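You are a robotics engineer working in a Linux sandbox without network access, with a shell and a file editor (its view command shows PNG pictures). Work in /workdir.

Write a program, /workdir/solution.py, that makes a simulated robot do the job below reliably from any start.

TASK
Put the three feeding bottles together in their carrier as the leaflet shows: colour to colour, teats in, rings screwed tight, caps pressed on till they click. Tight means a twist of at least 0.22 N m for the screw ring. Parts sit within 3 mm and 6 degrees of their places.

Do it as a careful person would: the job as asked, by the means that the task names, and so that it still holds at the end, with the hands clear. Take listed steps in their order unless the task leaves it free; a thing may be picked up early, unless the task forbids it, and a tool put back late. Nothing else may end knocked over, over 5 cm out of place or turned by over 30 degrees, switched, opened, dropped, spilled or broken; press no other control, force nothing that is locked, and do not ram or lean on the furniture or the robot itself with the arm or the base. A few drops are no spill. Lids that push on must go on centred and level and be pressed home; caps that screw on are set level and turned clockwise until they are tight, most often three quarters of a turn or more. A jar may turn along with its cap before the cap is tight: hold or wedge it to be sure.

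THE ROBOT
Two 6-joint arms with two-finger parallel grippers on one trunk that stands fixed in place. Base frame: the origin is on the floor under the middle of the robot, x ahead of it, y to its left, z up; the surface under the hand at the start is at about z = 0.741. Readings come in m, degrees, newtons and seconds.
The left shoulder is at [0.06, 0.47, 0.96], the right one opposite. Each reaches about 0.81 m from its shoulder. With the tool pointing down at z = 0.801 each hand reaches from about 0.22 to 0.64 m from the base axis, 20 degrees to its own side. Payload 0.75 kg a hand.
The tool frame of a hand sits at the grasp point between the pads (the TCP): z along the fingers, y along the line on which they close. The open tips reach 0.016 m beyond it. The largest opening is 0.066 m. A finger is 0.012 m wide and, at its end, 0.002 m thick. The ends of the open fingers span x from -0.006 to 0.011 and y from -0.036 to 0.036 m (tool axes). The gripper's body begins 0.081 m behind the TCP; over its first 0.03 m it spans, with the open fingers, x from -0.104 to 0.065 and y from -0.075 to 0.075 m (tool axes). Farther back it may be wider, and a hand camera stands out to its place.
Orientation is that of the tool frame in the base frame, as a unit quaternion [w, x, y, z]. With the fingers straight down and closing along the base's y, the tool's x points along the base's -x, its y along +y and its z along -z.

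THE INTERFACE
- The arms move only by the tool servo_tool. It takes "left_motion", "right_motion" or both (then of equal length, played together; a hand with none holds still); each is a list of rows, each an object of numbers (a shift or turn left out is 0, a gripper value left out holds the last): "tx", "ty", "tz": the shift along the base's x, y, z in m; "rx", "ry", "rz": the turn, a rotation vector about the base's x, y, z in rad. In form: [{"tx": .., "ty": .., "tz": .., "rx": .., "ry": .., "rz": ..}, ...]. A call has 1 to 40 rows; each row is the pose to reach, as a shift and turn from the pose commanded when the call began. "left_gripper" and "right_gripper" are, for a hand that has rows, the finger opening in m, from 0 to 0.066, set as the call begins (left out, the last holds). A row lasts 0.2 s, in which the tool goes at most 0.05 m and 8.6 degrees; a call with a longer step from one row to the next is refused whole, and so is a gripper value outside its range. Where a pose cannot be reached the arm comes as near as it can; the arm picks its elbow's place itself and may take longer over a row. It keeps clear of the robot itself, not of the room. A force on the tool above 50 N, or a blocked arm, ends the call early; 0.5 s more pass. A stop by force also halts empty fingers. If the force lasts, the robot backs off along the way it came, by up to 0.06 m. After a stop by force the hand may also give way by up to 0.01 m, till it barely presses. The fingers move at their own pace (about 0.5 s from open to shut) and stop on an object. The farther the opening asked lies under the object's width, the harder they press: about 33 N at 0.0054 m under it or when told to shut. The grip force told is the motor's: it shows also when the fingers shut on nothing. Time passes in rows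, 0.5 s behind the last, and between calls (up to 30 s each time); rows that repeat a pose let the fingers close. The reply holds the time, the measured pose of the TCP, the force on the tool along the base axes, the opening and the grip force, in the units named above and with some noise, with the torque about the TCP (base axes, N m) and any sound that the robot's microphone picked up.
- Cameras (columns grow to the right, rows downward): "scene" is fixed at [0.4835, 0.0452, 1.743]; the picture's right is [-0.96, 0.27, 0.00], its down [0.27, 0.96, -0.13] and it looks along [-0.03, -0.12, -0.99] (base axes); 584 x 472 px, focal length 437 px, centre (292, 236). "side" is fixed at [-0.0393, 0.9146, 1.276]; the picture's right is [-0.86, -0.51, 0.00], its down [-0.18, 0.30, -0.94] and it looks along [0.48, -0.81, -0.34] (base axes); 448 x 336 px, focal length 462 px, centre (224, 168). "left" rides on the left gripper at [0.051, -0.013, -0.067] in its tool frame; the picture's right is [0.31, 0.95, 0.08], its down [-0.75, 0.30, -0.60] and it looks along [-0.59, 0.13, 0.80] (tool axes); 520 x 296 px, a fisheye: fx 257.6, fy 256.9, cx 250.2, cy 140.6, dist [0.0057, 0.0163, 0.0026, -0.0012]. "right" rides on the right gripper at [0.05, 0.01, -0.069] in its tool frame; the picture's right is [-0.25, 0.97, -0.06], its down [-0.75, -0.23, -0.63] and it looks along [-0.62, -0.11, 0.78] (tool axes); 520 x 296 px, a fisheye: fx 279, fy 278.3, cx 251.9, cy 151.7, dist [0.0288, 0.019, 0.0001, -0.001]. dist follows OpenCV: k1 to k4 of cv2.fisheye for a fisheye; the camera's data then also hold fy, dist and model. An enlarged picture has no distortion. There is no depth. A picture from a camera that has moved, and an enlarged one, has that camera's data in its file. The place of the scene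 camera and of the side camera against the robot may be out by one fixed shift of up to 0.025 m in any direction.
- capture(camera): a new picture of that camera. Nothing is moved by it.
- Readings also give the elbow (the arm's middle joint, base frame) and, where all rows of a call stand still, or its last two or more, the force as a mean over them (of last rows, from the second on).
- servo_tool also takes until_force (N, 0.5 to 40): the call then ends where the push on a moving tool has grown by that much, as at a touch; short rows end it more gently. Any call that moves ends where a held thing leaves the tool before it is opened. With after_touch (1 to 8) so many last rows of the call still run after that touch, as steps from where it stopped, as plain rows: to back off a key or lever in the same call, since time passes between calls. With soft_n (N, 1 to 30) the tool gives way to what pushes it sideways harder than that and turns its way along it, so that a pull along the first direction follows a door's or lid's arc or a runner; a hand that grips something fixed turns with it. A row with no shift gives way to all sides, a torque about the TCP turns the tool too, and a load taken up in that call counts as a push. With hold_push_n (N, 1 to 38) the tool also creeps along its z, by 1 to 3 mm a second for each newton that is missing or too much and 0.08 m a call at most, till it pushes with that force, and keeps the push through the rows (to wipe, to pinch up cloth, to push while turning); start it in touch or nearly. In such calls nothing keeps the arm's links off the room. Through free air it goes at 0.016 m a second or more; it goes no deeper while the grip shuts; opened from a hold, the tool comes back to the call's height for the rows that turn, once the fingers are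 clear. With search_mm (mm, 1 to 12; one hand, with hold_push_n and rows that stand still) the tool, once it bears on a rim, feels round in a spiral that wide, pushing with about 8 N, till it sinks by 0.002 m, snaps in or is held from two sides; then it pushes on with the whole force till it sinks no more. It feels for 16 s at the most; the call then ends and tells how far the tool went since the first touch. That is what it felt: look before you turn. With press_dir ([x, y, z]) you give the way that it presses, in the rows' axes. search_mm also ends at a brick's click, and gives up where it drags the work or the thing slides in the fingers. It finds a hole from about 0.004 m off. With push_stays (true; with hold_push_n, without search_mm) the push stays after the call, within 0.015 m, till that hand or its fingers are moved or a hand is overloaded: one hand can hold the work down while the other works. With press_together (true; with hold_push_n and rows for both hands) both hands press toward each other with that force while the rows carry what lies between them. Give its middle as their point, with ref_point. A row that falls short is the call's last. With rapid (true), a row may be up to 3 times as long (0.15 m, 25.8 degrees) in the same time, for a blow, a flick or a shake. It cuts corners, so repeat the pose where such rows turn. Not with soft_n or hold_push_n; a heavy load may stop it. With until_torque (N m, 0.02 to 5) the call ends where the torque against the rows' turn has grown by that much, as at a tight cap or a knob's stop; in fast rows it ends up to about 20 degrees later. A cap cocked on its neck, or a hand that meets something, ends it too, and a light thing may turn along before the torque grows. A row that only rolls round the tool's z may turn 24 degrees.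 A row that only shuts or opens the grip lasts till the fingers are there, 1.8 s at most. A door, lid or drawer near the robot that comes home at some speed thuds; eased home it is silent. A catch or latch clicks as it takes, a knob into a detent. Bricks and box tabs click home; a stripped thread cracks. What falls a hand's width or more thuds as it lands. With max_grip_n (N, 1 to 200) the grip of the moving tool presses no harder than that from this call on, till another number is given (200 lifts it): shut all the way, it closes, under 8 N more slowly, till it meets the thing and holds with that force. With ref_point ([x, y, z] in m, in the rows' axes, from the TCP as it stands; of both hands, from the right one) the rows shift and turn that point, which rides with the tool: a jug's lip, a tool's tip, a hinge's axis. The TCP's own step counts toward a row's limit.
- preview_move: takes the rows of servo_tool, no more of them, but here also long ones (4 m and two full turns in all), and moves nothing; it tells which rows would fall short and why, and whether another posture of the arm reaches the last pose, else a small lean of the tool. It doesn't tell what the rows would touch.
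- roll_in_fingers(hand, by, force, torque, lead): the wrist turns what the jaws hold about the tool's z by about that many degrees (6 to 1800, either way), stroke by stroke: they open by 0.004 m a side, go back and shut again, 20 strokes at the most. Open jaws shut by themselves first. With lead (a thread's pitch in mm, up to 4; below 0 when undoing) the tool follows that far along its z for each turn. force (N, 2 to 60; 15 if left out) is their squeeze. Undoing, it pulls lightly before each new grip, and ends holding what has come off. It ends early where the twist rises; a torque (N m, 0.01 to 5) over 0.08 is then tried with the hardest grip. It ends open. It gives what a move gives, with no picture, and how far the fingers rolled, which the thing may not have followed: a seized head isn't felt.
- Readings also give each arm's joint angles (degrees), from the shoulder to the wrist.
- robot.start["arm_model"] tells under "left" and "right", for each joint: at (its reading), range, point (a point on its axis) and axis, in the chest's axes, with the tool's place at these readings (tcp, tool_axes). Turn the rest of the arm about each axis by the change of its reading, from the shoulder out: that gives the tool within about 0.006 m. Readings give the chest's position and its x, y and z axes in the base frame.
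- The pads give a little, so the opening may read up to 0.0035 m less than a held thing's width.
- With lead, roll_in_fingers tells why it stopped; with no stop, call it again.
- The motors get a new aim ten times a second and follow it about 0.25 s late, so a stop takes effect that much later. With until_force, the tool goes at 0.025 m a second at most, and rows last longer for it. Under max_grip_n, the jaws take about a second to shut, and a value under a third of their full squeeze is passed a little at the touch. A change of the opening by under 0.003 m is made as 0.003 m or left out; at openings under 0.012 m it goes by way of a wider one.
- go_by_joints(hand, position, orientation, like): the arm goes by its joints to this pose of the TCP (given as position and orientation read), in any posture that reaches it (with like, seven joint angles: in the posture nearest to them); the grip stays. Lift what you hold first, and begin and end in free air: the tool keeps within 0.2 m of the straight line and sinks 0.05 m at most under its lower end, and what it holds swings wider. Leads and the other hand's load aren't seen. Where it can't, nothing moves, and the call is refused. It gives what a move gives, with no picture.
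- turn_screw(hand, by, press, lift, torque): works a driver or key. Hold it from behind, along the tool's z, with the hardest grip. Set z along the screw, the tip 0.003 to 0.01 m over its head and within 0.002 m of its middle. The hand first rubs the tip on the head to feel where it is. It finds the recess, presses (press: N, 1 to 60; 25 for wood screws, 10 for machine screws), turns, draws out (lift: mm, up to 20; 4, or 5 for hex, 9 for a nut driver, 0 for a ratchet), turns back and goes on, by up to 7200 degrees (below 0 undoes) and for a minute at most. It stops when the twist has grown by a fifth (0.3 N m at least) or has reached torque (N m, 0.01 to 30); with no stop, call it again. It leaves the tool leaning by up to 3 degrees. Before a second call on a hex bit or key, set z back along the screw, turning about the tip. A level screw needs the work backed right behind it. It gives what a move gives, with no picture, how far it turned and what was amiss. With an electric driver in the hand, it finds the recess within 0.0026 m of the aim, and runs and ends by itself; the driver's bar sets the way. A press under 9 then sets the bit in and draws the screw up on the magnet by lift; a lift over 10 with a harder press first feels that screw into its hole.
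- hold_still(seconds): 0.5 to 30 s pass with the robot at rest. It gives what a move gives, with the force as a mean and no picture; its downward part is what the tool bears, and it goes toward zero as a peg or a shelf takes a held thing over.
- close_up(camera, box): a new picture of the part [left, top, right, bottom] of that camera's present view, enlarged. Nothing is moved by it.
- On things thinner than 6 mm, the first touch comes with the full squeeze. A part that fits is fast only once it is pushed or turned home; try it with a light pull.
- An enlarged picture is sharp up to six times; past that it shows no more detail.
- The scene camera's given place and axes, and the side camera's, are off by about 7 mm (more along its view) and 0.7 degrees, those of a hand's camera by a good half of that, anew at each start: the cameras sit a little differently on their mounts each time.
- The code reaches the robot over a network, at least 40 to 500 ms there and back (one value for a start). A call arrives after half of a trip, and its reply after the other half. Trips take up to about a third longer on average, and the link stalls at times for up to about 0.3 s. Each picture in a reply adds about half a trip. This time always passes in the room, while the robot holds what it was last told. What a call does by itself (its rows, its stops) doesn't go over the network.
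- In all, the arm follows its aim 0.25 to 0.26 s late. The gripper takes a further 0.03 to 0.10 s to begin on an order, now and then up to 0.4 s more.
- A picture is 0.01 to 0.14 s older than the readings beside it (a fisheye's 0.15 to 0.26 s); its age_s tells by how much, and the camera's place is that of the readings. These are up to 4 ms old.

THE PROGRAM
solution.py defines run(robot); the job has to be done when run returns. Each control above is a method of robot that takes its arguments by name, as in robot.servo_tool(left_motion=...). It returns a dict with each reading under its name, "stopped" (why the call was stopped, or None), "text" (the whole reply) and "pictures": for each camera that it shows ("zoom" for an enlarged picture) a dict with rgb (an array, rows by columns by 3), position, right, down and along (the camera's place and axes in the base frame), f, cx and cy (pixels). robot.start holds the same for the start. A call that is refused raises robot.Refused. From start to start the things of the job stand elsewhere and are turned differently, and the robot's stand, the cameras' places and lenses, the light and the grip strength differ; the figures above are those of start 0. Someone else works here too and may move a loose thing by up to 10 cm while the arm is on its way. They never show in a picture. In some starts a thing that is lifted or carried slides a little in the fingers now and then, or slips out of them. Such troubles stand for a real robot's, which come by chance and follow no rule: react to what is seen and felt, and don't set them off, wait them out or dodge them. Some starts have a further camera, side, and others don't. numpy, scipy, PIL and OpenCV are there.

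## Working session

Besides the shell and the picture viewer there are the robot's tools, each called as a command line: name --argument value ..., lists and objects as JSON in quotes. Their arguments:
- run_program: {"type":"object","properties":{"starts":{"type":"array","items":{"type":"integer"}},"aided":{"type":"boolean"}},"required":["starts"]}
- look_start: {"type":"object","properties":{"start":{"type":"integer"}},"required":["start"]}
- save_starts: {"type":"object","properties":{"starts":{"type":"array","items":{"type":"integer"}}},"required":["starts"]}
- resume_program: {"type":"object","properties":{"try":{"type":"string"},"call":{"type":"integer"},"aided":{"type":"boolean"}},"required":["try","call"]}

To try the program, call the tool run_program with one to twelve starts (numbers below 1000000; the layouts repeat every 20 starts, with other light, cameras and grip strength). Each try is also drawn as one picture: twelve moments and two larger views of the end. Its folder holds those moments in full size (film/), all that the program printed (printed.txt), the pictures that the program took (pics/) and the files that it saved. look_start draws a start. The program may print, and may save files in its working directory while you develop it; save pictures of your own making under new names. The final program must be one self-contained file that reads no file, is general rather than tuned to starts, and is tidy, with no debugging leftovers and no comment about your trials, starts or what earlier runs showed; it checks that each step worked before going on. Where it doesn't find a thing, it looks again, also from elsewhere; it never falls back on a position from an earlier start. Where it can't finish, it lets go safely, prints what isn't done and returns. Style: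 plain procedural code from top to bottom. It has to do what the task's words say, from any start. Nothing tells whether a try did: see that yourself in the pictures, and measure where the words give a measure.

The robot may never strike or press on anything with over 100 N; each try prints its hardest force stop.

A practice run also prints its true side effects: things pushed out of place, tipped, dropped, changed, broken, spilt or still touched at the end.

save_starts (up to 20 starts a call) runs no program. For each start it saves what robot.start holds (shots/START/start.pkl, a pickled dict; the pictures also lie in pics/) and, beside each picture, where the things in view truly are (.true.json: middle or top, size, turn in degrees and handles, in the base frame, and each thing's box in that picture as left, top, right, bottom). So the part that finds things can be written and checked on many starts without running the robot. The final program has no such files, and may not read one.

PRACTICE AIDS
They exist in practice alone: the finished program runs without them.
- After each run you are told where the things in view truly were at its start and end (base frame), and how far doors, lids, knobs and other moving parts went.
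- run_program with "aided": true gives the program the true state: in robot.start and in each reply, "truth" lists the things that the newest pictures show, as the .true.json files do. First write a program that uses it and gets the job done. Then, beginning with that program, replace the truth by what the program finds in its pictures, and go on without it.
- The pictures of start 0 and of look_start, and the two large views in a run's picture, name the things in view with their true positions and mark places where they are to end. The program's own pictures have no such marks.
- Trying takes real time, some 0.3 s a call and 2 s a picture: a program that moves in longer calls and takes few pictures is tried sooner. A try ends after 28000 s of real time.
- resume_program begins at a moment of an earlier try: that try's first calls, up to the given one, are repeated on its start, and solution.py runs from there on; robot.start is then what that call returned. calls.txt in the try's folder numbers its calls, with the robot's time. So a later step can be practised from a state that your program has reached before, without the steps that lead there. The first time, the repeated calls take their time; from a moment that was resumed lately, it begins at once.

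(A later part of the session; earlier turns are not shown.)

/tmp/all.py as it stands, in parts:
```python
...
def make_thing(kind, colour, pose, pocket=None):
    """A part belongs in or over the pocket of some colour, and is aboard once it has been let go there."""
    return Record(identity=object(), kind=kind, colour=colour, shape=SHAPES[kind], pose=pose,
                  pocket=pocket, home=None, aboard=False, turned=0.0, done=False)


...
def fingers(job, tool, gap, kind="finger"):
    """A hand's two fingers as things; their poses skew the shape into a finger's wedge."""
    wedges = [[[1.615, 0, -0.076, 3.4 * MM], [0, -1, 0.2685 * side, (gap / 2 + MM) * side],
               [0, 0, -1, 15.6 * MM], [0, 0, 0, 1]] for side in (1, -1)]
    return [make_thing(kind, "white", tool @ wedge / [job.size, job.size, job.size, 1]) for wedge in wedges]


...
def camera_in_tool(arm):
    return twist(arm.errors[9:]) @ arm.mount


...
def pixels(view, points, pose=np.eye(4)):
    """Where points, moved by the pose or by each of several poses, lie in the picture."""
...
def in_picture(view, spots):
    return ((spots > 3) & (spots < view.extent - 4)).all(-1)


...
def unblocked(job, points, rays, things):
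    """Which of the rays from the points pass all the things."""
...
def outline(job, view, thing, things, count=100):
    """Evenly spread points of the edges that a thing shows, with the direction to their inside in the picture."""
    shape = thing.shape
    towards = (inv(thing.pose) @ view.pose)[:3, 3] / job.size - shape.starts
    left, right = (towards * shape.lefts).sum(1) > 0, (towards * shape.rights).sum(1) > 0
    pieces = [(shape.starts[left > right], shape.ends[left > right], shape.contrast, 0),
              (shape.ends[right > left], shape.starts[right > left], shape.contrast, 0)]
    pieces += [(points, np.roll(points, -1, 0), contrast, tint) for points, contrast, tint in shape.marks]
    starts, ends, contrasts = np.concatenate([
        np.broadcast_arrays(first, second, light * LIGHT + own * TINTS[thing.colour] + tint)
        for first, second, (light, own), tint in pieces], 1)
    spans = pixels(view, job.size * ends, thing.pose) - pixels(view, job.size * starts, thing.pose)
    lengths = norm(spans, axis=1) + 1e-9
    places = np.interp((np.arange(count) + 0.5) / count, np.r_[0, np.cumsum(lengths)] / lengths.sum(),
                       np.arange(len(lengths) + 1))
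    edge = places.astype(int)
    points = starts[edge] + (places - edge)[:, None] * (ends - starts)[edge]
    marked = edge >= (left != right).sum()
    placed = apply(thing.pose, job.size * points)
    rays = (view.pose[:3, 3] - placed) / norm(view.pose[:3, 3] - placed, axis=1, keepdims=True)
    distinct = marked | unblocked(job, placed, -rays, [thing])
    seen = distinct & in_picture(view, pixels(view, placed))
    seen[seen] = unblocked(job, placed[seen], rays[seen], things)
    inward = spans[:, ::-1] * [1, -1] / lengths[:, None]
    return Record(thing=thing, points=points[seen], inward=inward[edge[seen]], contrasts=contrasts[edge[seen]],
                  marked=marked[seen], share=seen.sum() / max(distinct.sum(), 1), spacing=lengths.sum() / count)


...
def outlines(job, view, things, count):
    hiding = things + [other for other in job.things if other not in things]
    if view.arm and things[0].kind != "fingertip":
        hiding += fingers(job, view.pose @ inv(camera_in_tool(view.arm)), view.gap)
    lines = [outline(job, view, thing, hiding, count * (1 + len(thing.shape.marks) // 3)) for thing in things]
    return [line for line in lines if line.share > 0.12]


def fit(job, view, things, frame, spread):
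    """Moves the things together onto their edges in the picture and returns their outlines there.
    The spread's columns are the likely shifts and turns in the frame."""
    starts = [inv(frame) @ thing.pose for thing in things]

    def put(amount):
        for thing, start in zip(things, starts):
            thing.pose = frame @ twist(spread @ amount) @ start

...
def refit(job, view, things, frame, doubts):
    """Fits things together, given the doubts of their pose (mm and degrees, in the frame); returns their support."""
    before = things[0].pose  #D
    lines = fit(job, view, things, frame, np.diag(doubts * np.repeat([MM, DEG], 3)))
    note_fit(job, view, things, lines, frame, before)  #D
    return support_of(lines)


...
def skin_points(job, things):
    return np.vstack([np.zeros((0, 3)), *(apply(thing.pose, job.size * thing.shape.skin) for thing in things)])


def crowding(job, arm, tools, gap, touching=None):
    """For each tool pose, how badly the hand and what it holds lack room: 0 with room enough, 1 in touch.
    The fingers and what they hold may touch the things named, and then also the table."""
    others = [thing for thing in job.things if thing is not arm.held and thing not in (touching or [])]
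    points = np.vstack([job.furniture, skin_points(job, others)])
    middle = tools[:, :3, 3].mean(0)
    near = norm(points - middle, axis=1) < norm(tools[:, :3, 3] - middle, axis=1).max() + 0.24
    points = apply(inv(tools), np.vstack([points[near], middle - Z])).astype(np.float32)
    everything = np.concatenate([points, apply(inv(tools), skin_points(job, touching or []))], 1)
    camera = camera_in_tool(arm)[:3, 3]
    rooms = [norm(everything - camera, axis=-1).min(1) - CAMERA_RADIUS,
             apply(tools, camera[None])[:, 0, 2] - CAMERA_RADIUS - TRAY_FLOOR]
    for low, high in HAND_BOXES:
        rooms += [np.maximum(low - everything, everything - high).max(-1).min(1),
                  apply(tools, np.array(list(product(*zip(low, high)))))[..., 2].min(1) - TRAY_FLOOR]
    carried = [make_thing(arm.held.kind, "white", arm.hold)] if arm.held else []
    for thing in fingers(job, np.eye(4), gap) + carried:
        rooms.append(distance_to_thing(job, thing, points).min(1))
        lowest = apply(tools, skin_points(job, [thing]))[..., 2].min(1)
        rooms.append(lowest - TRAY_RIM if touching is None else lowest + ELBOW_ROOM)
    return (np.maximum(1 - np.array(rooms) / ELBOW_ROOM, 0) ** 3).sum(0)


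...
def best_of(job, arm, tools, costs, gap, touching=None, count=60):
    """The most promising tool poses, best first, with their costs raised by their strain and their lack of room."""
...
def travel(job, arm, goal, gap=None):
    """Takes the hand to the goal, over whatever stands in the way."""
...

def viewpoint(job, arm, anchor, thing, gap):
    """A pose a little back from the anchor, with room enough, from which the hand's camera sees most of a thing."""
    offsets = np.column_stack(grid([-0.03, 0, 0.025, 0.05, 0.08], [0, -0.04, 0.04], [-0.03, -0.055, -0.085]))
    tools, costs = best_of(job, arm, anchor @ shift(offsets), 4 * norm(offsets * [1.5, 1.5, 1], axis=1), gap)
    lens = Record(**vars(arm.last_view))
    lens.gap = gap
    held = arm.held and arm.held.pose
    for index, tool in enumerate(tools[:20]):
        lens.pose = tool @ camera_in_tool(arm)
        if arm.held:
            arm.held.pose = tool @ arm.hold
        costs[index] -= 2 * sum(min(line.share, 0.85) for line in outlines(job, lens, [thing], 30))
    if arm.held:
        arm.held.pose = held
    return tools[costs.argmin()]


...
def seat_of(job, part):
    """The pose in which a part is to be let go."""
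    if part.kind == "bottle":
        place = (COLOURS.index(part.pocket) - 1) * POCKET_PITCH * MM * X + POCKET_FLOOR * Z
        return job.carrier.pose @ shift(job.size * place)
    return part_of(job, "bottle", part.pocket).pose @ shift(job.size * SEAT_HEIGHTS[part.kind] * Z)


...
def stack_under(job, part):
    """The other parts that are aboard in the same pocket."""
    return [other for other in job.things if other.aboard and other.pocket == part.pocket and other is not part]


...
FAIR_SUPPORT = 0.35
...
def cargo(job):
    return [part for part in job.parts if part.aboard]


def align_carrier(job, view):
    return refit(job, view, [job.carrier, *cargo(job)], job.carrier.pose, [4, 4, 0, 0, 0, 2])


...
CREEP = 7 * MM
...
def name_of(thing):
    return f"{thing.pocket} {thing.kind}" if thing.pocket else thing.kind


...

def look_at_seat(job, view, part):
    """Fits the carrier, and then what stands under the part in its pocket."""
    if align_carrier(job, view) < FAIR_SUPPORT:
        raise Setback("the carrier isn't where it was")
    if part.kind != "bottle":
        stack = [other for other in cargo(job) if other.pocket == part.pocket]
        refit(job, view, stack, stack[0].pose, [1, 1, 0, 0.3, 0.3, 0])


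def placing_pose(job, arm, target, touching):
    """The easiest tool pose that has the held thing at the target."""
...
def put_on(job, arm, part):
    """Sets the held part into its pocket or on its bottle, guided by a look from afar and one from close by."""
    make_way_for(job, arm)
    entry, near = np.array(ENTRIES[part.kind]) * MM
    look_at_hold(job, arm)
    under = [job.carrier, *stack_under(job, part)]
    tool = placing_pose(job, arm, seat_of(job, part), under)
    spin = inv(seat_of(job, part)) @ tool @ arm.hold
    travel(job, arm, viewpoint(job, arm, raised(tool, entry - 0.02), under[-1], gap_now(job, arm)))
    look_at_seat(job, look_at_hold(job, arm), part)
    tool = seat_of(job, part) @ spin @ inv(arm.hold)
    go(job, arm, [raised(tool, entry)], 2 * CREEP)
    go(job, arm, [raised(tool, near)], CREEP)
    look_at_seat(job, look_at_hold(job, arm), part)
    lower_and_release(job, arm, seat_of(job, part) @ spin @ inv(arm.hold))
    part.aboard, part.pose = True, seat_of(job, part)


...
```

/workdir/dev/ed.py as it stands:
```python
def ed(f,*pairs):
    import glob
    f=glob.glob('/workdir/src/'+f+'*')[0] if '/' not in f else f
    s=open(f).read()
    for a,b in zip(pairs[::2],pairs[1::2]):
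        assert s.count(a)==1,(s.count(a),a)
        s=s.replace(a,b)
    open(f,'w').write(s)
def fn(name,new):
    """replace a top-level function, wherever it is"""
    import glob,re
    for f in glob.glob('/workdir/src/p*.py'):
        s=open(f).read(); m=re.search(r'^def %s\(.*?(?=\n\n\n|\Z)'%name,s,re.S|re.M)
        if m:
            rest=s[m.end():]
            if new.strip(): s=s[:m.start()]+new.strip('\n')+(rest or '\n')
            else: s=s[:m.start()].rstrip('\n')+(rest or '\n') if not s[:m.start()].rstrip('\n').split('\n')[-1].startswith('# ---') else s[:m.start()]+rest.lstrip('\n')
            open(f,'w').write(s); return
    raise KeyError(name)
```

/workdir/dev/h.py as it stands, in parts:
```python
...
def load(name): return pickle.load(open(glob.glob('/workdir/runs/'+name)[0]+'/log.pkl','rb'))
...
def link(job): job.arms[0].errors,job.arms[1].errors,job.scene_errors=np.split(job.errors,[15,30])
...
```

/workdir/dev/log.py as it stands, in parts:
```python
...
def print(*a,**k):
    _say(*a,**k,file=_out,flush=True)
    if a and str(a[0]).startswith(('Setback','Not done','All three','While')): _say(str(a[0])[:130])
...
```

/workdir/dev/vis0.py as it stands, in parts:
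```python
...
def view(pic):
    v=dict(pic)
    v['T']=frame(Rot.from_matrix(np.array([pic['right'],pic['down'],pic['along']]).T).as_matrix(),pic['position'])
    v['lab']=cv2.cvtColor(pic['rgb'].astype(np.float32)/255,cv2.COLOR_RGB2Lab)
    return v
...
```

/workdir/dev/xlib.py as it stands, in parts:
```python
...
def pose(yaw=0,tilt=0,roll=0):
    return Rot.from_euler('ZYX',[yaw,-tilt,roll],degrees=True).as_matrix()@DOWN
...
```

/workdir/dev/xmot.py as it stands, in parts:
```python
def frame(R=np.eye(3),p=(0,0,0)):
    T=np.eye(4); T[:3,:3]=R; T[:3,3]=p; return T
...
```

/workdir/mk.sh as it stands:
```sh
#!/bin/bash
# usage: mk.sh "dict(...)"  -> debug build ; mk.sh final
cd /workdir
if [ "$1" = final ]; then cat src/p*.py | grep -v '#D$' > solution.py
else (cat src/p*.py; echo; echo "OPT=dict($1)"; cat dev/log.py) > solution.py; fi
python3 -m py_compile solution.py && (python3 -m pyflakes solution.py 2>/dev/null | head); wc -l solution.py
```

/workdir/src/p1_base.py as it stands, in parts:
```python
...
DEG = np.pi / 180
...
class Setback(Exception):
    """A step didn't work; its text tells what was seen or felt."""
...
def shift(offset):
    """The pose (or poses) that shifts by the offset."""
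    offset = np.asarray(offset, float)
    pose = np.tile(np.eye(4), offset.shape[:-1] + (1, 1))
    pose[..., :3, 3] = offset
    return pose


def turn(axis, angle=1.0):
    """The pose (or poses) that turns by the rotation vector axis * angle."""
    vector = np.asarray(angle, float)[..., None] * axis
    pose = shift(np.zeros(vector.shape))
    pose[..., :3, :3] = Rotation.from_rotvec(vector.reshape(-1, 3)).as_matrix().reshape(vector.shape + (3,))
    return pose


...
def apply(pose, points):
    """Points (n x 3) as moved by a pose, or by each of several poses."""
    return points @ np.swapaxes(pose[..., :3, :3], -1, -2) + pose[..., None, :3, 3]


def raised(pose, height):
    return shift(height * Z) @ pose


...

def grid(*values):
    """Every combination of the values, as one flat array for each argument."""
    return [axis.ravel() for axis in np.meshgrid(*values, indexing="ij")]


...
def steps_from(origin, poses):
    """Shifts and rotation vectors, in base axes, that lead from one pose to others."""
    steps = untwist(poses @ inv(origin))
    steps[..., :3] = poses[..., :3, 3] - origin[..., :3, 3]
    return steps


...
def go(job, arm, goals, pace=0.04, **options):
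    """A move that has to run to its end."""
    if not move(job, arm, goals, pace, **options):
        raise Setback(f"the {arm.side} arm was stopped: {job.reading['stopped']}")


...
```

View /workdir/v/a.png

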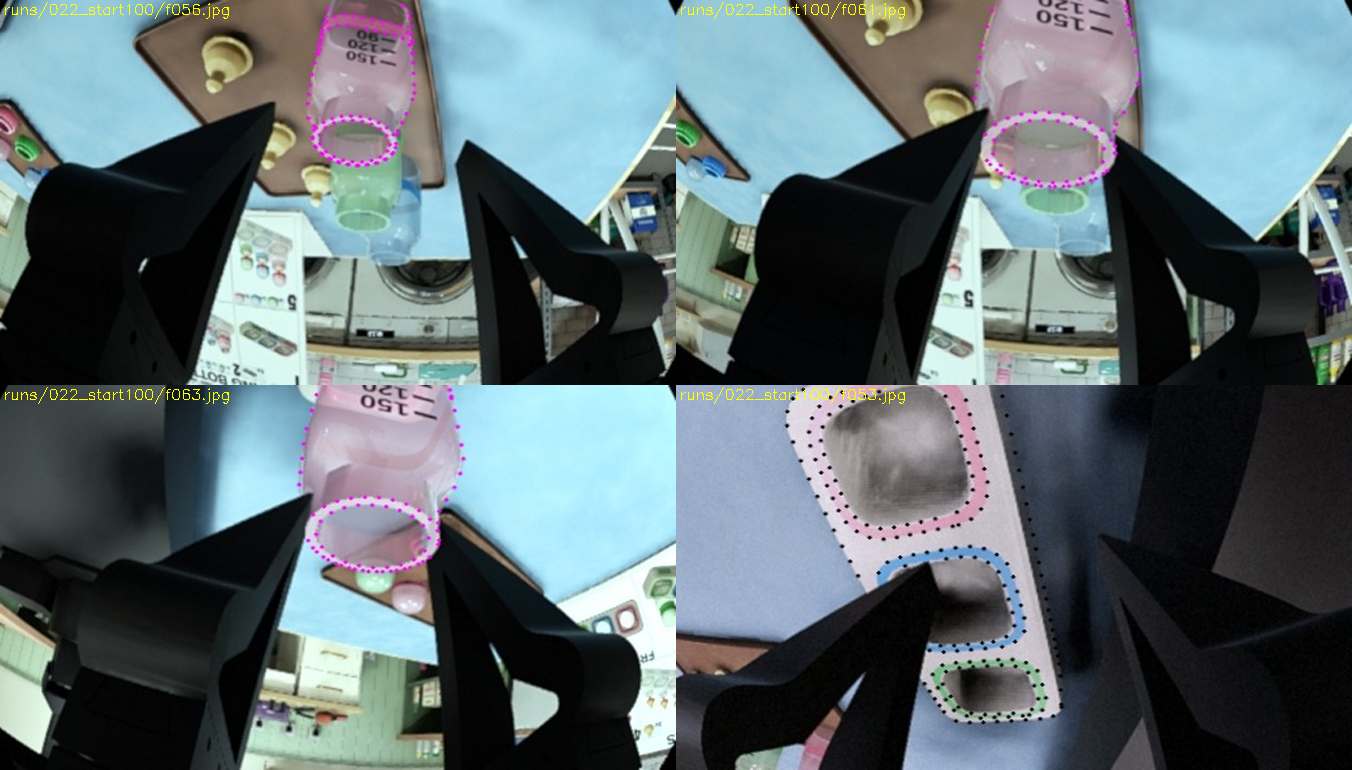

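```bash
cd /workdir && cat > /tmp/e.py <<'EOF'
import sys; sys.path.insert(0,'dev')
from ed import *
fn('viewpoint','''
def sight_share(job, arm, tools, thing, gap):
    """For each tool pose, how much of a thing the hand's camera sees."""
    points = skin_points(job, [thing])
    points = points[::len(points) // 30]
    lens = Record(**{**vars(arm.last_view), "pose": camera_in_tool(arm)})
    local = apply(inv(tools), points)
    rays = unit(lens.pose[:3, 3] - local)
    others = [other for other in job.things if other not in (thing, arm.held, job.carrier, *stack_under(job, thing))]
    seen = (in_picture(lens, pixels(lens, local)).ravel()
            & unblocked(job, np.vstack(local), np.vstack(rays), hand_things(job, arm, gap))
            & unblocked(job, np.tile(points, (len(tools), 1)), np.vstack(rays @ inv(tools[:, :3, :3])), others))
    return seen.reshape(len(tools), -1).mean(1)


def viewpoint(job, arm, anchor, thing, gap):
    """A pose a little back from the anchor, with room enough, from which the hand's camera sees most of a thing."""
    *offsets, tilts = grid([-0.03, 0, 0.025, 0.05, 0.09, 0.14], [0, -0.04, 0.04], [-0.03, -0.055, -0.085],
                           np.array([0, 20, 40]) * DEG)
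    offsets = np.column_stack(offsets)
    tools = anchor @ turn(Y, tilts) @ shift(offsets)
    costs = (4 * norm(offsets * [1.5, 1.5, 1], axis=1) + 0.5 * tilts
             + 3 * np.maximum(0.95 - sight_share(job, arm, tools, thing, gap), 0) ** 1.5)
    return best_of(job, arm, tools, costs, gap)[0][0]
''')
ed('p6','''    carried = [make_thing(arm.held.kind, "white", arm.hold)] if arm.held else []
    for thing in fingers(job, np.eye(4), gap) + carried:
''','''    for thing in hand_things(job, arm, gap):
''','''def crowding(''','''def hand_things(job, arm, gap):
    """The fingers and what they hold, in the tool's frame."""
    return fingers(job, np.eye(4), gap) + ([make_thing(arm.held.kind, "white", arm.hold)] if arm.held else [])


def crowding(''')
ed('p1','''def grid(''','''def unit(vectors):
    return vectors / norm(vectors, axis=-1, keepdims=True)


def grid(''')
ed('p2','''(view.pose[:3, 3] - placed) / norm(view.pose[:3, 3] - placed, axis=1, keepdims=True)''','unit(view.pose[:3, 3] - placed)')
fn('look_at_seat','''
def look_at_seat(job, view, part):
    """Fits the carrier, and then what stands in the part's pocket, as far as the view shows them."""
    if shows(job, view, job.carrier) and align_carrier(job, view) < FAIR_SUPPORT:
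        raise Setback("the carrier isn't where it was")
    stack = [other for other in cargo(job) if other.pocket == part.pocket]
    if part.kind != "bottle" and any(shows(job, view, other) for other in stack):
        if refit(job, view, stack, stack[0].pose, [1, 1, 0.7, 0.4, 0.4, 0]) < 0.7 * FAIR_SUPPORT:
            raise Setback(f"the {name_of(stack[0])} isn't where it was")
''')
ed('p3','''def fit(job''','''def shows(job, view, thing):
    return any(line.share > 0.2 for line in outlines(job, view, [thing], 40))


def fit(job''')
ed('p8','''    go(job, arm, [raised(tool, entry)], 2 * CREEP)
''','''    travel(job, arm, raised(tool, entry))
''')
EOF
python3 /tmp/e.py && ./mk.sh "setbacks=1,resume='/workdir/runs/020_start100/job039.pkl'"
cat > dev/t12.py <<'EOF'
from h import *
job,_=pickle.load(open('runs/022_start100/job063.pkl','rb')); link(job)
arm=job.arms[0]; part=arm.held
tool=placing_pose(job,arm,seat_of(job,part),[job.carrier])
t=time.time(); v=viewpoint(job,arm,raised(tool,.03),job.carrier,.037); print(time.time()-t, steps_from(tool,v), sight_share(job,arm,v[None],job.carrier,.037))
EOF
python3 dev/t12.py
```

```text
1637 solution.py
   place cost 0.05 [-69.  43.  69.  -3.  45.  15.]
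0.038544416427612305 [-0.07  0.13  0.05  0.34  0.07 -0.  ] [0.47]
```

resume_program --try "020_start100" --call 39 --aided true

```text
start 100: the program ran to its end; ended at 166 s after 26 calls; force stops 0; side effects: none; picture: runs/023_start100/film.png
truly, at the start (base frame, m): bottle carrier middle [0.491, -0.104, 0.758], turned 100.0 degrees; feeding bottle middle [0.442, 0.231, 0.791], turned -113.0 degrees; bottle teat middle [0.444, 0.133, 0.765], turned -44.0 degrees; feeding bottle middle [0.611, 0.226, 0.791], turned 16.0 degrees; bottle teat middle [0.539, 0.132, 0.765], turned -121.0 degrees; feeding bottle middle [0.531, 0.218, 0.791], turned -9.0 degrees; bottle teat middle [0.61, 0.152, 0.765], turned 26.0 degrees; screw ring middle [0.416, -0.263, 0.755], turned 132.0 degrees; teat cap middle [0.459, -0.381, 0.763], turned 7.0 degrees; screw ring middle [0.577, -0.342, 0.755], turned -103.0 degrees; teat cap middle [0.565, -0.402, 0.763], turned 146.0 degrees; screw ring middle [0.485, -0.295, 0.755], turned 117.0 degrees; teat cap middle [0.391, -0.347, 0.763], turned 66.0 degrees; ring drying tray middle [0.488, -0.348, 0.747], turned -107.0 degrees; bottle drying tray middle [0.524, 0.169, 0.747], turned -87.0 degrees; leaflet middle [0.794, -0.117, 0.874], turned -92.0 degrees
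truly, at the end (base frame, m): bottle carrier middle [0.256, -0.024, 0.758], turned 101.0 degrees; feeding bottle middle [0.366, 0.24, 0.766], turned -177.0 degrees; bottle teat middle [0.444, 0.133, 0.765], turned -44.0 degrees; feeding bottle middle [0.611, 0.226, 0.791], turned 16.0 degrees; bottle teat middle [0.539, 0.132, 0.765], turned -121.0 degrees; feeding bottle middle [0.531, 0.218, 0.791], turned -9.0 degrees; bottle teat middle [0.61, 0.152, 0.765], turned 26.0 degrees; screw ring middle [0.416, -0.263, 0.755], turned 132.0 degrees; teat cap middle [0.459, -0.381, 0.763], turned 7.0 degrees; screw ring middle [0.577, -0.342, 0.755], turned -103.0 degrees; teat cap middle [0.565, -0.402, 0.763], turned 146.0 degrees; screw ring middle [0.485, -0.295, 0.755], turned 117.0 degrees; teat cap middle [0.391, -0.347, 0.763], turned 66.0 degrees; bottle drying tray middle [0.524, 0.169, 0.747], turned -87.0 degrees; ring drying tray middle [0.488, -0.348, 0.747], turned -107.0 degrees
Setback: the left arm was stopped: stopped in row 7 (left hand): the held thing left the tool; the commanded pose is now the measu
While clearing the left hand: the pink bottle has left the fingers
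Not done: pink bottle, blue bottle, green bottle, pink teat, blue teat, green teat, pink ring, blue ring, green ring, pink cap, bl
cpu 2 s, calls 27
```

```bash
cd /workdir && tail -n +12 runs/023_start100/out.txt; python3 - <<'EOF'
import pickle,numpy as np
L=pickle.load(open('runs/023_start100/log.pkl','rb'))
for i,(n,kw,r) in enumerate(L):
    if i>=20 and n=='servo_tool':
        print(i+39,{k:v for k,v in kw.items() if 'motion' not in k}, r['text'][:600] if r['stopped'] else '', r['left_finger_gap'], r['left_grip_force'])
        if r['stopped']: print(np.round([list(x.values()) for x in kw['left_motion']],3))
EOF
```

```text
    #54 fit carrier sup 0.82 share 0.74 d[-6.2  0.6  0.   0.   0.   0.1] E[0.8 1.1 0.1] tilt 0/0 yaw 0
   grasp left cost 0.20 tilt 23 strain 0.00 crowd 0.00 [-35.  18. 115.  12.  25. -16.]
    #57 fit bottle sup 0.84 share 0.71 d[0.4 0.5 0.  0.  0.  0.3] E[0.5 0.8 0.1] tilt 0/0 yaw -1
      [59]  off[ 0.2 -0.1  0.5  0.2  0.1 -0.3] F[-5.  3.  1.] T0.07 g60.0
      gap 37.0 force 30
    #62 fit held bottle sup 0.80 share 0.48 d[-0.8 -0.4 -0.5 -0.5 -0.3 -0.2] E[0.2 0.7 0.6] tilt 0/0 yaw -0
   place cost 0.09 [-69.  43.  68.  -3.  46.  16.]
      [63] stopped: stopped in row 7 (left hand): the held thing left the tool; the commanded pose is now the measured one; heard: None
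Setback: the left arm was stopped: stopped in row 7 (left hand): the held thing left the tool; the commanded pose is now the measured one
     at call 63
While clearing the left hand: the pink bottle has left the fingers
Not done: pink bottle, blue bottle, green bottle, pink teat, blue teat, green teat, pink ring, blue ring, green ring, pink cap, blue cap, green cap
59 {}  0.06 0.0
60 {'max_grip_n': 200, 'left_gripper': 0.0}  0.037 30.5
61 {}  0.037 30.9
63 {} t: 164.4
left_position: [0.3123, 0.1202, 0.8876]
left_orientation: [0.117, 0.476, 0.871, -0.016]
left_wrist_force: [0.1, 0.2, 0.6]
left_torque: [-0.07, -0.05, -0.04]
left_finger_gap: 0.0
left_grip_force: 24.2
left_joint angles: [56.3, 14.0, 0.0, 107.1, -6.3, 46.5, 2.7]
left_elbow: [0.1319, 0.3619, 1.2369]
right_position: [0.1596, -0.3273, 0.9899]
right_orientation: [0.012, -0.438, 0.899, 0.007]
right_wrist_force: [-0.3, 0.3, -0.1]
right_torque: [0.1, -0.02, -0.01]
right_finger_gap: 0.0448
right_grip_force: 0.1
right_joint angles: [55.1, -35.8, 0.0, 135.1, 0.1, 79.2, 3.0]
right_elbow: [-0.0129, 0.0 24.2
[[-0.005 -0.004 -0.001  0.007  0.006 -0.017]
 [-0.023 -0.016 -0.001  0.03   0.026 -0.076]
 [-0.044 -0.037  0.004  0.056  0.042 -0.162]
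 [-0.067 -0.056  0.006  0.086  0.063 -0.251]
 [-0.091 -0.074  0.001  0.128  0.098 -0.34 ]
 [-0.114 -0.093 -0.001  0.165  0.125 -0.431]
 [-0.137 -0.112  0.002  0.196  0.144 -0.523]
 [-0.16  -0.131  0.005  0.227  0.163 -0.615]
 [-0.184 -0.15   0.007  0.259  0.181 -0.709]
 [-0.207 -0.169  0.01   0.291  0.198 -0.804]
 [-0.225 -0.184  0.012  0.316  0.211 -0.879]
 [-0.233 -0.191  0.013  0.328  0.217 -0.913]
 [-0.237 -0.194  0.014  0.333  0.22  -0.928]
 [-0.239 -0.195  0.014  0.336  0.221 -0.935]
 [-0.239 -0.196  0.014  0.337  0.221 -0.939]
 [-0.239 -0.196  0.014  0.337  0.221 -0.939]]
```

View /workdir/runs/023_start100/film.png

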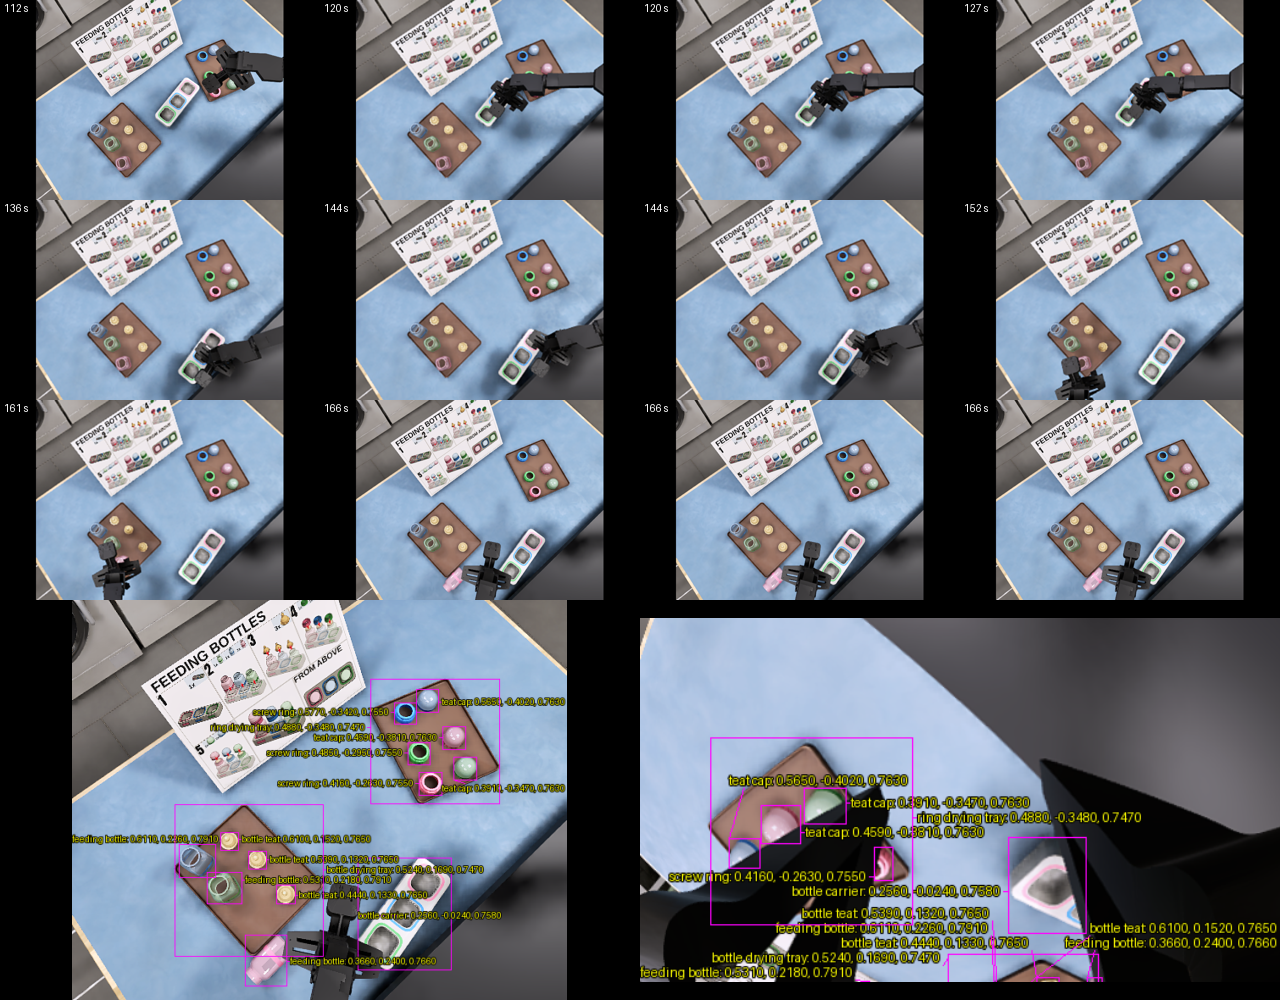

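```bash
cd /workdir && ./mk.sh "setbacks=1"
```

```text
1637 solution.py
```

run_program --starts '[101,102,103]' --aided true

```text
start 101: the program ran to its end; ended at 298 s after 166 calls; force stops 0; side effects: feed teat0 is still touched; picture: runs/024_start101/film.png
truly, at the start (base frame, m): bottle carrier middle [0.569, -0.157, 0.766], turned -97.0 degrees; feeding bottle middle [0.625, 0.15, 0.8], turned 70.0 degrees; bottle teat middle [0.478, 0.07, 0.773], turned 131.0 degrees; feeding bottle middle [0.551, 0.192, 0.8], turned -163.0 degrees; bottle teat middle [0.529, 0.069, 0.773], turned 18.0 degrees; feeding bottle middle [0.463, 0.193, 0.8], turned -171.0 degrees; bottle teat middle [0.608, 0.068, 0.773], turned -70.0 degrees; screw ring middle [0.474, -0.374, 0.762], turned -138.0 degrees; teat cap middle [0.429, -0.445, 0.771], turned -156.0 degrees; screw ring middle [0.404, -0.344, 0.762], turned 164.0 degrees; teat cap middle [0.5, -0.492, 0.771], turned -81.0 degrees; screw ring middle [0.538, -0.403, 0.762], turned 31.0 degrees; teat cap middle [0.377, -0.413, 0.771], turned 74.0 degrees; ring drying tray middle [0.464, -0.423, 0.754], turned -115.0 degrees; bottle drying tray middle [0.547, 0.121, 0.754], turned -95.0 degrees; leaflet middle [0.77, -0.225, 0.881], turned -97.0 degrees
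truly, at the end (base frame, m): bottle carrier middle [0.311, -0.068, 0.766], turned -155.0 degrees; feeding bottle middle [0.382, -0.036, 0.804], turned 24.0 degrees; bottle teat middle [0.481, 0.07, 0.802], turned 131.0 degrees; feeding bottle middle [0.311, -0.068, 0.804], turned -156.0 degrees; bottle teat middle [0.382, -0.037, 0.867], turned -19.0 degrees; feeding bottle middle [0.241, -0.1, 0.804], turned 116.0 degrees; bottle teat middle [0.314, -0.069, 0.869], turned -93.0 degrees; screw ring middle [0.474, -0.374, 0.762], turned -138.0 degrees; teat cap middle [0.429, -0.445, 0.771], turned -156.0 degrees; screw ring middle [0.404, -0.344, 0.762], turned 164.0 degrees; teat cap middle [0.5, -0.492, 0.771], turned -81.0 degrees; screw ring middle [0.538, -0.403, 0.762], turned 31.0 degrees; teat cap middle [0.377, -0.413, 0.771], turned 74.0 degrees; bottle drying tray middle [0.548, 0.121, 0.754], turned -95.0 degrees; ring drying tray middle [0.464, -0.423, 0.754], turned -115.0 degrees; leaflet middle [0.77, -0.225, 0.881], turned -97.0 degrees
Setback: the green teat doesn't sit in the fingers as it should
While clearing the left hand: the green teat doesn't sit in the fingers as it should
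Not done: green teat, pink ring, blue ring, green ring, pink cap, blue cap, green cap
cpu 20 s, calls 167

start 102: the program ran to its end; ended at 273 s after 140 calls; force stops 0; side effects: none; picture: runs/024_start102/film.png
truly, at the start (base frame, m): bottle carrier middle [0.548, 0.106, 0.763], turned 143.0 degrees; feeding bottle middle [0.469, 0.41, 0.799], turned 146.0 degrees; bottle teat middle [0.439, 0.276, 0.77], turned 119.0 degrees; feeding bottle middle [0.397, 0.352, 0.799], turned -26.0 degrees; bottle teat middle [0.486, 0.312, 0.77], turned -145.0 degrees; feeding bottle middle [0.558, 0.399, 0.799], turned -131.0 degrees; bottle teat middle [0.585, 0.315, 0.77], turned 44.0 degrees; screw ring middle [0.548, -0.138, 0.759], turned 27.0 degrees; teat cap middle [0.645, -0.172, 0.768], turned -104.0 degrees; screw ring middle [0.462, -0.146, 0.759], turned -104.0 degrees; teat cap middle [0.564, -0.23, 0.768], turned -147.0 degrees; screw ring middle [0.62, -0.075, 0.759], turned 2.0 degrees; teat cap middle [0.499, -0.212, 0.768], turned -175.0 degrees; bottle drying tray middle [0.487, 0.349, 0.75], turned -75.0 degrees
truly, at the end (base frame, m): bottle carrier middle [0.303, 0.016, 0.763], turned 132.0 degrees; feeding bottle middle [0.357, -0.044, 0.803], turned -139.0 degrees; bottle teat middle [0.406, 0.33, 0.77], turned 123.0 degrees; feeding bottle middle [0.304, 0.016, 0.803], turned -139.0 degrees; bottle teat middle [0.485, 0.312, 0.77], turned -145.0 degrees; feeding bottle middle [0.25, 0.077, 0.803], turned 132.0 degrees; bottle teat middle [0.357, -0.043, 0.869], turned -20.0 degrees; screw ring middle [0.548, -0.138, 0.759], turned 27.0 degrees; teat cap middle [0.645, -0.172, 0.768], turned -104.0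 degrees; screw ring middle [0.462, -0.146, 0.759], turned -104.0 degrees; teat cap middle [0.564, -0.23, 0.768], turned -147.0 degrees; screw ring middle [0.62, -0.075, 0.759], turned 2.0 degrees; teat cap middle [0.499, -0.212, 0.768], turned -175.0 degrees; bottle drying tray middle [0.487, 0.349, 0.75], turned -75.0 degrees
Setback: the blue teat isn't where it was
Not done: blue teat, green teat, pink ring, blue ring, green ring, pink cap, blue cap, green cap
cpu 18 s, calls 141

start 103: the program ran to its end; ended at 357 s after 196 calls; force stops 0; side effects: none; picture: runs/024_start103/film.png
truly, at the start (base frame, m): bottle carrier middle [0.55, 0.026, 0.753], turned 40.0 degrees; feeding bottle middle [0.433, 0.304, 0.788], turned -177.0 degrees; bottle teat middle [0.458, 0.211, 0.76], turned 135.0 degrees; feeding bottle middle [0.569, 0.357, 0.788], turned 140.0 degrees; bottle teat middle [0.509, 0.229, 0.76], turned -129.0 degrees; feeding bottle middle [0.499, 0.334, 0.788], turned -106.0 degrees; bottle teat middle [0.582, 0.244, 0.76], turned 12.0 degrees; screw ring middle [0.6, -0.12, 0.749], turned -9.0 degrees; teat cap middle [0.629, -0.207, 0.758], turned 177.0 degrees; screw ring middle [0.539, -0.153, 0.749], turned -100.0 degrees; teat cap middle [0.486, -0.265, 0.758], turned 164.0 degrees; screw ring middle [0.444, -0.194, 0.749], turned 137.0 degrees; teat cap middle [0.579, -0.259, 0.758], turned -80.0 degrees; bottle drying tray middle [0.509, 0.288, 0.741], turned -78.0 degrees; ring drying tray middle [0.551, -0.209, 0.741], turned -67.0 degrees
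truly, at the end (base frame, m): bottle carrier middle [0.303, -0.007, 0.753], turned 41.0 degrees; feeding bottle middle [0.244, -0.059, 0.792], turned -138.0 degrees; bottle teat middle [0.242, -0.058, 0.859], turned 61.0 degrees; feeding bottle middle [0.303, -0.007, 0.792], turned 41.0 degrees; bottle teat middle [0.304, -0.007, 0.856], turned -180.0 degrees; feeding bottle middle [0.362, 0.045, 0.792], turned -139.0 degrees; bottle teat middle [0.363, 0.045, 0.858], turned -22.0 degrees; screw ring middle [0.197, -0.123, 0.746], turned -102.0 degrees; teat cap middle [0.629, -0.207, 0.758], turned 177.0 degrees; screw ring middle [0.539, -0.153, 0.749], turned -100.0 degrees; teat cap middle [0.486, -0.265, 0.758], turned 164.0 degrees; screw ring middle [0.444, -0.194, 0.749], turned 137.0 degrees; teat cap middle [0.579, -0.259, 0.758], turned -80.0 degrees; bottle drying tray middle [0.509, 0.288, 0.741], turned -78.0 degrees
Setback: the pink bottle isn't where it was
Not done: pink ring, blue ring, green ring, pink cap, blue cap, green cap
cpu 20 s, calls 197
```

```bash
cd /workdir; sed -n '/==== blue bottle/,/==== green bottle/p;/==== pink teat/,$p' runs/024_start103/out.txt | cut -c1-130
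```

```text
==== blue bottle call 74 t 161
   grasp left cost 0.07 tilt 8 strain 0.00 crowd 0.00 [-15.  39.  74.   8.  65. -69.]
    #76 fit bottle sup 0.78 share 0.60 d[ 0.4 -0.2  0.   0.   0.  -0.2] E[ 1.   0.7 -0.2] tilt 0/0 yaw -0
      [78]  off[-0.4 -0.4  1.1  0.2  0.2  0. ] F[-0. -0.  2.] T-0.03 g60.1
      gap 39.4 force 33
    #81 fit held bottle sup 0.77 share 0.64 d[ 0.3 -0.3 -0.2  0.  -0.2  0.2] E[0.5 0.1 0.4] tilt 0/0 yaw -0
   place cost 0.03 [-64.  38.  74.   3.  61. -16.]
    #83 fit held bottle sup 0.70 share 0.64 d[ 0.1 -0.1 -0.2  0.1  0.   0.2] E[-0.6  2.1 -0.1] tilt 0/0 yaw -1
    #83 fit carrier+ sup 0.82 share 0.35 d[ 0.3  0.4  0.   0.   0.  -0.2] E[-0.5  2.  -0.1] tilt 0/0 yaw -0
    #86 fit held bottle sup 0.75 share 0.65 d[-0.1  0.1  0.2 -0.1 -0.   0.4] E[-1.1  1.5 -0.9] tilt 0/0 yaw -1
    #86 fit carrier+ sup 0.81 share 0.38 d[-0.1  0.   0.   0.   0.   0. ] E[-0.6  2.  -0.1] tilt 0/0 yaw -0
      [87]  off[-0.   0.7 -1.7  0.5  0.2 -0.1] F[-1.  2.  2.] T-0.03 g39.4
      [88]  off[ 0.6 -1.1  1.4 -0.1  0.2  0.1] F[ 0. -0.  2.] T0.00 g39.4
      [89]  off[-0.  -1.2  1.9 -0.  -0.1  0.1] F[ 1. -1.  7.] T0.07 g39.4
    #93 fit carrier+ sup 0.71 share 0.45 d[-0.6 -0.4  0.   0.   0.   0. ] E[-0.7  1.3 -0.1] tilt 0/0 yaw -0
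    #93 fit bottle sup 0.73 share 0.58 d[ 0.1 -0.7 -0.5  0.1 -0.4  0.2] E[-0.6  1.6 -0.6] tilt 0/0 yaw -0
      miss [-0.  -0.8 -0.5] lean 0.5
==== green bottle call 93 t 194
==== pink teat call 113 t 225
   grasp left cost 0.09 tilt 16 strain 0.00 crowd 0.00 [-35.  31. 102.  11.  32. -29.]
    #115 fit teat sup 0.85 share 0.67 d[-0.1  0.   0.   0.   0.  -0. ] E[-0.2  0.9 -0. ] tilt 0/0
      [117]  off[ 0.4  0.3 -0.7 -0.2 -0.1  0. ] F[-4.  4.  1.] T0.01 g35.0
      gap 9.0 force 16
    #120 fit held teat sup 0.38 share 0.46 d[-0.4 -0.5  1.3  2.8 -1.9 -1. ] E[-0.2 -1.1 -0.9] tilt 1/3
   place cost 0.05 [-71.  36.  72.   1.  58.   7.]
    #122 fit held teat sup 0.35 share 0.43 d[ 0.4 -0.1  0.3  0.9  1.  -0.2] E[-2.5  0.4 -2.4] tilt 4/1
    #122 fit carrier+ sup 0.70 share 0.25 d[0.1 0.8 0.  0.  0.  0. ] E[-1.2  1.7 -0.1] tilt 0/0 yaw 0
    #122 fit bottle sup 0.80 share 0.52 d[ 0.6  0.1 -0.3 -0.1  0.  -0. ] E[-1.3  1.3 -0.4] tilt 0/0 yaw 0
    #125 fit held teat sup 0.47 share 0.43 d[-1.1  0.1 -1.1  0.9 -1.6 -0.4] E[-2.7  1.  -2.5] tilt 4/2
    #125 fit bottle sup 0.66 share 0.28 d[ 0.  -0.1 -0.1  0.   0.   0. ] E[-1.2  1.2 -0.5] tilt 0/0 yaw 0
      [126]  off[ 0.3 -0.  -0.3  0.1 -0.  -0.1] F[-0.  3.  1.] T0.04 g8.4
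      [127]  off[ 0.3 -0.   1.5 -0.1 -0.1 -0.1] F[ 1. -1.  5.] T0.02 g8.4
    #131 fit teat+ sup 0.71 share 0.63 d[ 0.3 -0.8  0.2  0.2  0.2 -0. ] E[-0.9  0.8 -0.9] tilt 0/0
    #131 fit teat sup 0.82 share 0.64 d[ 0.1 -0.  -0.5  0.1 -0.2 -0. ] E[-0.8  0.8 -1.4] tilt 0/0
      miss [ 0.1 -0.1 -0.5] lean 0.2
==== blue teat call 131 t 253
   grasp left cost 0.04 tilt 8 strain 0.00 crowd 0.00 [-28.  40.  85.   0.  48.   0.]
    #133 fit teat sup 0.91 share 0.69 d[ 0. -0.  0.  0.  0. -0.] E[-0.2  0.7 -0. ] tilt 0/0
      [135]  off[ 1.6 -0.6  1.8  0.  -0.3  0. ] F[-4.  2.  2.] T0.00 g35.0
      [136]  off[-1.   0.9 -1.9  0.2  0.1  0. ] F[0. 0. 2.] T0.00 g35.0
      [137]  off[-0.5 -0.8 -1.4 -0.1  0.1 -0.1] F[-2.  1. -1.] T0.01 g35.0
      gap 8.8 force 16
    #140 fit held teat sup 0.39 share 0.48 d[-0.3 -0.7  0.8  3.5 -0.2 -0.6] E[-0.9 -1.7 -1.2] tilt 1/4
   place cost 0.03 [-63.  35.  73.   1.  64.  15.]
    #142 fit held teat sup 0.33 share 0.47 d[ 0.  -0.   0.2  0.2  0.3  0. ] E[-1.6 -0.2 -1.9] tilt 4/0
    #142 fit carrier+ sup 0.73 share 0.44 d[-0.1 -0.1  0.   0.   0.   0. ] E[-1.2  1.5 -0.1] tilt 0/0 yaw 0
    #142 fit bottle sup 0.67 share 0.46 d[-0.2 -0.4  0.   0.  -0.1 -0. ] E[-0.1  1.  -0.1] tilt 0/0 yaw -1
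    #145 fit held teat sup 0.53 share 0.44 d[ 0.3 -0.2 -0.3  0.9  0.4 -0. ] E[-2.8  0.8 -1.7] tilt 4/1
    #145 fit carrier+ sup 0.74 share 0.24 d[-0.1  0.4  0.   0.   0.  -0. ] E[-1.5  1.7 -0.1] tilt 0/0 yaw 0
    #145 fit bottle sup 0.71 share 0.24 d[-0.1 -0.1 -0.   0.   0.  -0. ] E[-0.3  1.1 -0.2] tilt 0/0 yaw -1
      [146]  off[-0.  -0.3 -0.8  0.2  0.3  0.3] F[ 0. -1.  3.] T0.03 g8.1
      [147]  off[ 0.5 -0.9  1.8  0.  -0.3 -0. ] F[-1.  0.  5.] T0.02 g8.1
    #151 fit carrier+ sup 0.71 share 0.27 d[0.1 0.1 0.  0.  0.  0.2] E[-1.4  1.9 -0.1] tilt 0/0 yaw 0
    #151 fit teat+ sup 0.68 share 0.68 d[ 0.3 -0.4  0.3  0.1  0.2 -0. ] E[-1.4  1.  -0.4] tilt 0/0
    #151 fit teat sup 0.85 share 0.68 d[ 0.6 -0.4 -0.4  0.1 -0.1 -0.1] E[-0.8  0.6 -0.8] tilt 0/0
      miss [ 0.2 -0.7 -0.4] lean 0.2
==== green teat call 151 t 285
   grasp left cost 0.08 tilt 16 strain 0.00 crowd 0.00 [-23.  45.  75.  -2.  44.   7.]
    #153 fit teat sup 0.86 share 0.67 d[ 0.1 -0.1  0.   0.   0.   0. ] E[-0.2  0.2 -0. ] tilt 0/0
      [155]  off[ 0.2 -0.8  0.  -0.1 -0.1 -0.5] F[-5.  3.  2.] T-0.01 g35.0
      gap 9.0 force 16
    #158 fit held teat sup 0.47 share 0.51 d[-0.8  0.7 -0.2 -5.4 -2.9  2. ] E[ 1.   1.3 -0.4] tilt 1/7
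   place cost 0.00 [-51.  31.  82. -10.  56.  16.]
    #160 fit held teat sup 0.46 share 0.52 d[ 0.2  0.   0.4 -1.6 -1.8  0.4] E[ 2.3  1.7 -1.2] tilt 6/2
    #160 fit carrier+ sup 0.68 share 0.36 d[ 0.5 -0.2  0.   0.   0.  -0.2] E[-0.9  2.  -0.1] tilt 0/0 yaw 0
    #160 fit bottle sup 0.70 share 0.39 d[-0.3  0.2  0.  -0.  -0.   0. ] E[ 0.3  1.8 -0.2] tilt 0/0 yaw 1
    #163 fit held teat sup 0.51 share 0.50 d[ 0.2 -0.  -0.4 -0.2  0.1  0.1] E[ 0.9  1.6 -1. ] tilt 8/0
    #163 fit bottle sup 0.67 share 0.24 d[-0.3  0.2 -0.1 -0.1 -0.1  0. ] E[-0.3  1.6 -0.3] tilt 0/0 yaw 1
      [164]  off[1.7 1.6 0.7 0.2 0.1 0.1] F[ 0. -1.  2.] T-0.07 g8.4
      [165]  off[-0.7 -1.2 -1.5  0.1  0.1  0.6] F[ 1. -2.  1.] T-0.04 g8.4
      [166]  off[-0.6  2.  -3.   0.2  0.2 -0.4] F[ 5. -7. -1.] T-0.04 g8.4
      [167]  off[ 0.6 -0.9  4.8 -0.7 -0.3  0.2] F[-2.  3.  5.] T-0.05 g8.4
    #171 fit teat+ sup 0.46 share 0.70 d[ 0.2 -0.3  0.1  0.   0.1  0. ] E[-2.   1.6 -2.7] tilt 21/0
    #171 fit teat sup 0.54 share 0.65 d[-0.4 -1.3  0.8 -1.2  1.4  0.1] E[-2.5  0.2 -1.9] tilt 21/2
      miss [-1.9 -0.7  0.8] lean 1.8
==== pink ring call 171 t 315
   grasp right cost 0.91 tilt 23 strain 0.17 crowd 0.12 [ 31.  58.  57.  10.  41. -19.]
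    #174 fit ring sup 0.93 share 0.87 d[-0.8 -0.5  0.   0.   0.   0. ] E[-0.8 -1.   0.4] tilt 0/0
      [176]  off[-1.1 -0.8  0.1 -0.2  0.3 -0. ] F[-10.  -5.   1.] T-0.03 g66.0
      [177]  off[ 2.4  1.4  1.4  0.4 -0.6 -0.1] F[-0. -0.  1.] T0.04 g66.0
      [178]  off[-0.8 -0.2 -0.6 -0.3  0.2  0.3] F[0. 1. 1.] T-0.02 g66.0
      gap 49.9 force 33
    #181 fit held ring sup 0.89 share 0.76 d[-0.2 -0.2  0.6 -0.3 -0.2 -0.2] E[-0.9 -0.7 -0.7] tilt 0/0
   place cost 0.00 [ 64.  15. 114.   8.  27. -12.]
    #183 fit held ring sup 0.87 share 0.76 d[-0.2 -0.1  0.2  0.1 -0.1 -0.3] E[-0.6  0.9  0. ] tilt 1/0
    #183 fit carrier+ sup 0.59 share 0.28 d[-0.2 -1.1  0.   0.   0.  -0.1] E[-0.3  1.  -0.1] tilt 0/0 yaw -0
    #183 fit teat+ sup 0.46 share 0.38 d[-0.2  0.1 -0.  -0.1 -0.1  0. ] E[-0.6  0.4 -0.9] tilt 0/0
    #186 fit held ring sup 0.89 share 0.76 d[ 0.   0.   0.  -0.  -0.2 -0.2] E[ 0.2  0.8 -1.1] tilt 0/0
      [187]  off[-1.2 -0.3 -2.7  0.2  0.5  0.1] F[-0. -2.  1.] T0.00 g49.9
      [188]  off[ 1.3  0.   2.   0.1 -0.4 -0.4] F[ 0. -1. -5.] T-0.04 g49.9
      [189]  off[-0.2  0.2 -0.9 -0.1  0.2  0.3] F[-3. -5.  1.] T-0.01 g49.9
      [190]  off[ 1.2  2.6  4.1  0.7 -0.1 -0.4] F[-0. -1.  8.] T0.02 g49.7
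      [191] stopped: ; heard: thud
    #194 fit ring+ sup 0.05 share 0.79 d[ 0.2 -0.8  0.   0.3  0.1  0. ] E[ 48.5  64.6 101.7] tilt 180/0
Setback: the pink bottle isn't where it was
     at call 194
Not done: pink ring, blue ring, green ring, pink cap, blue cap, green cap
```

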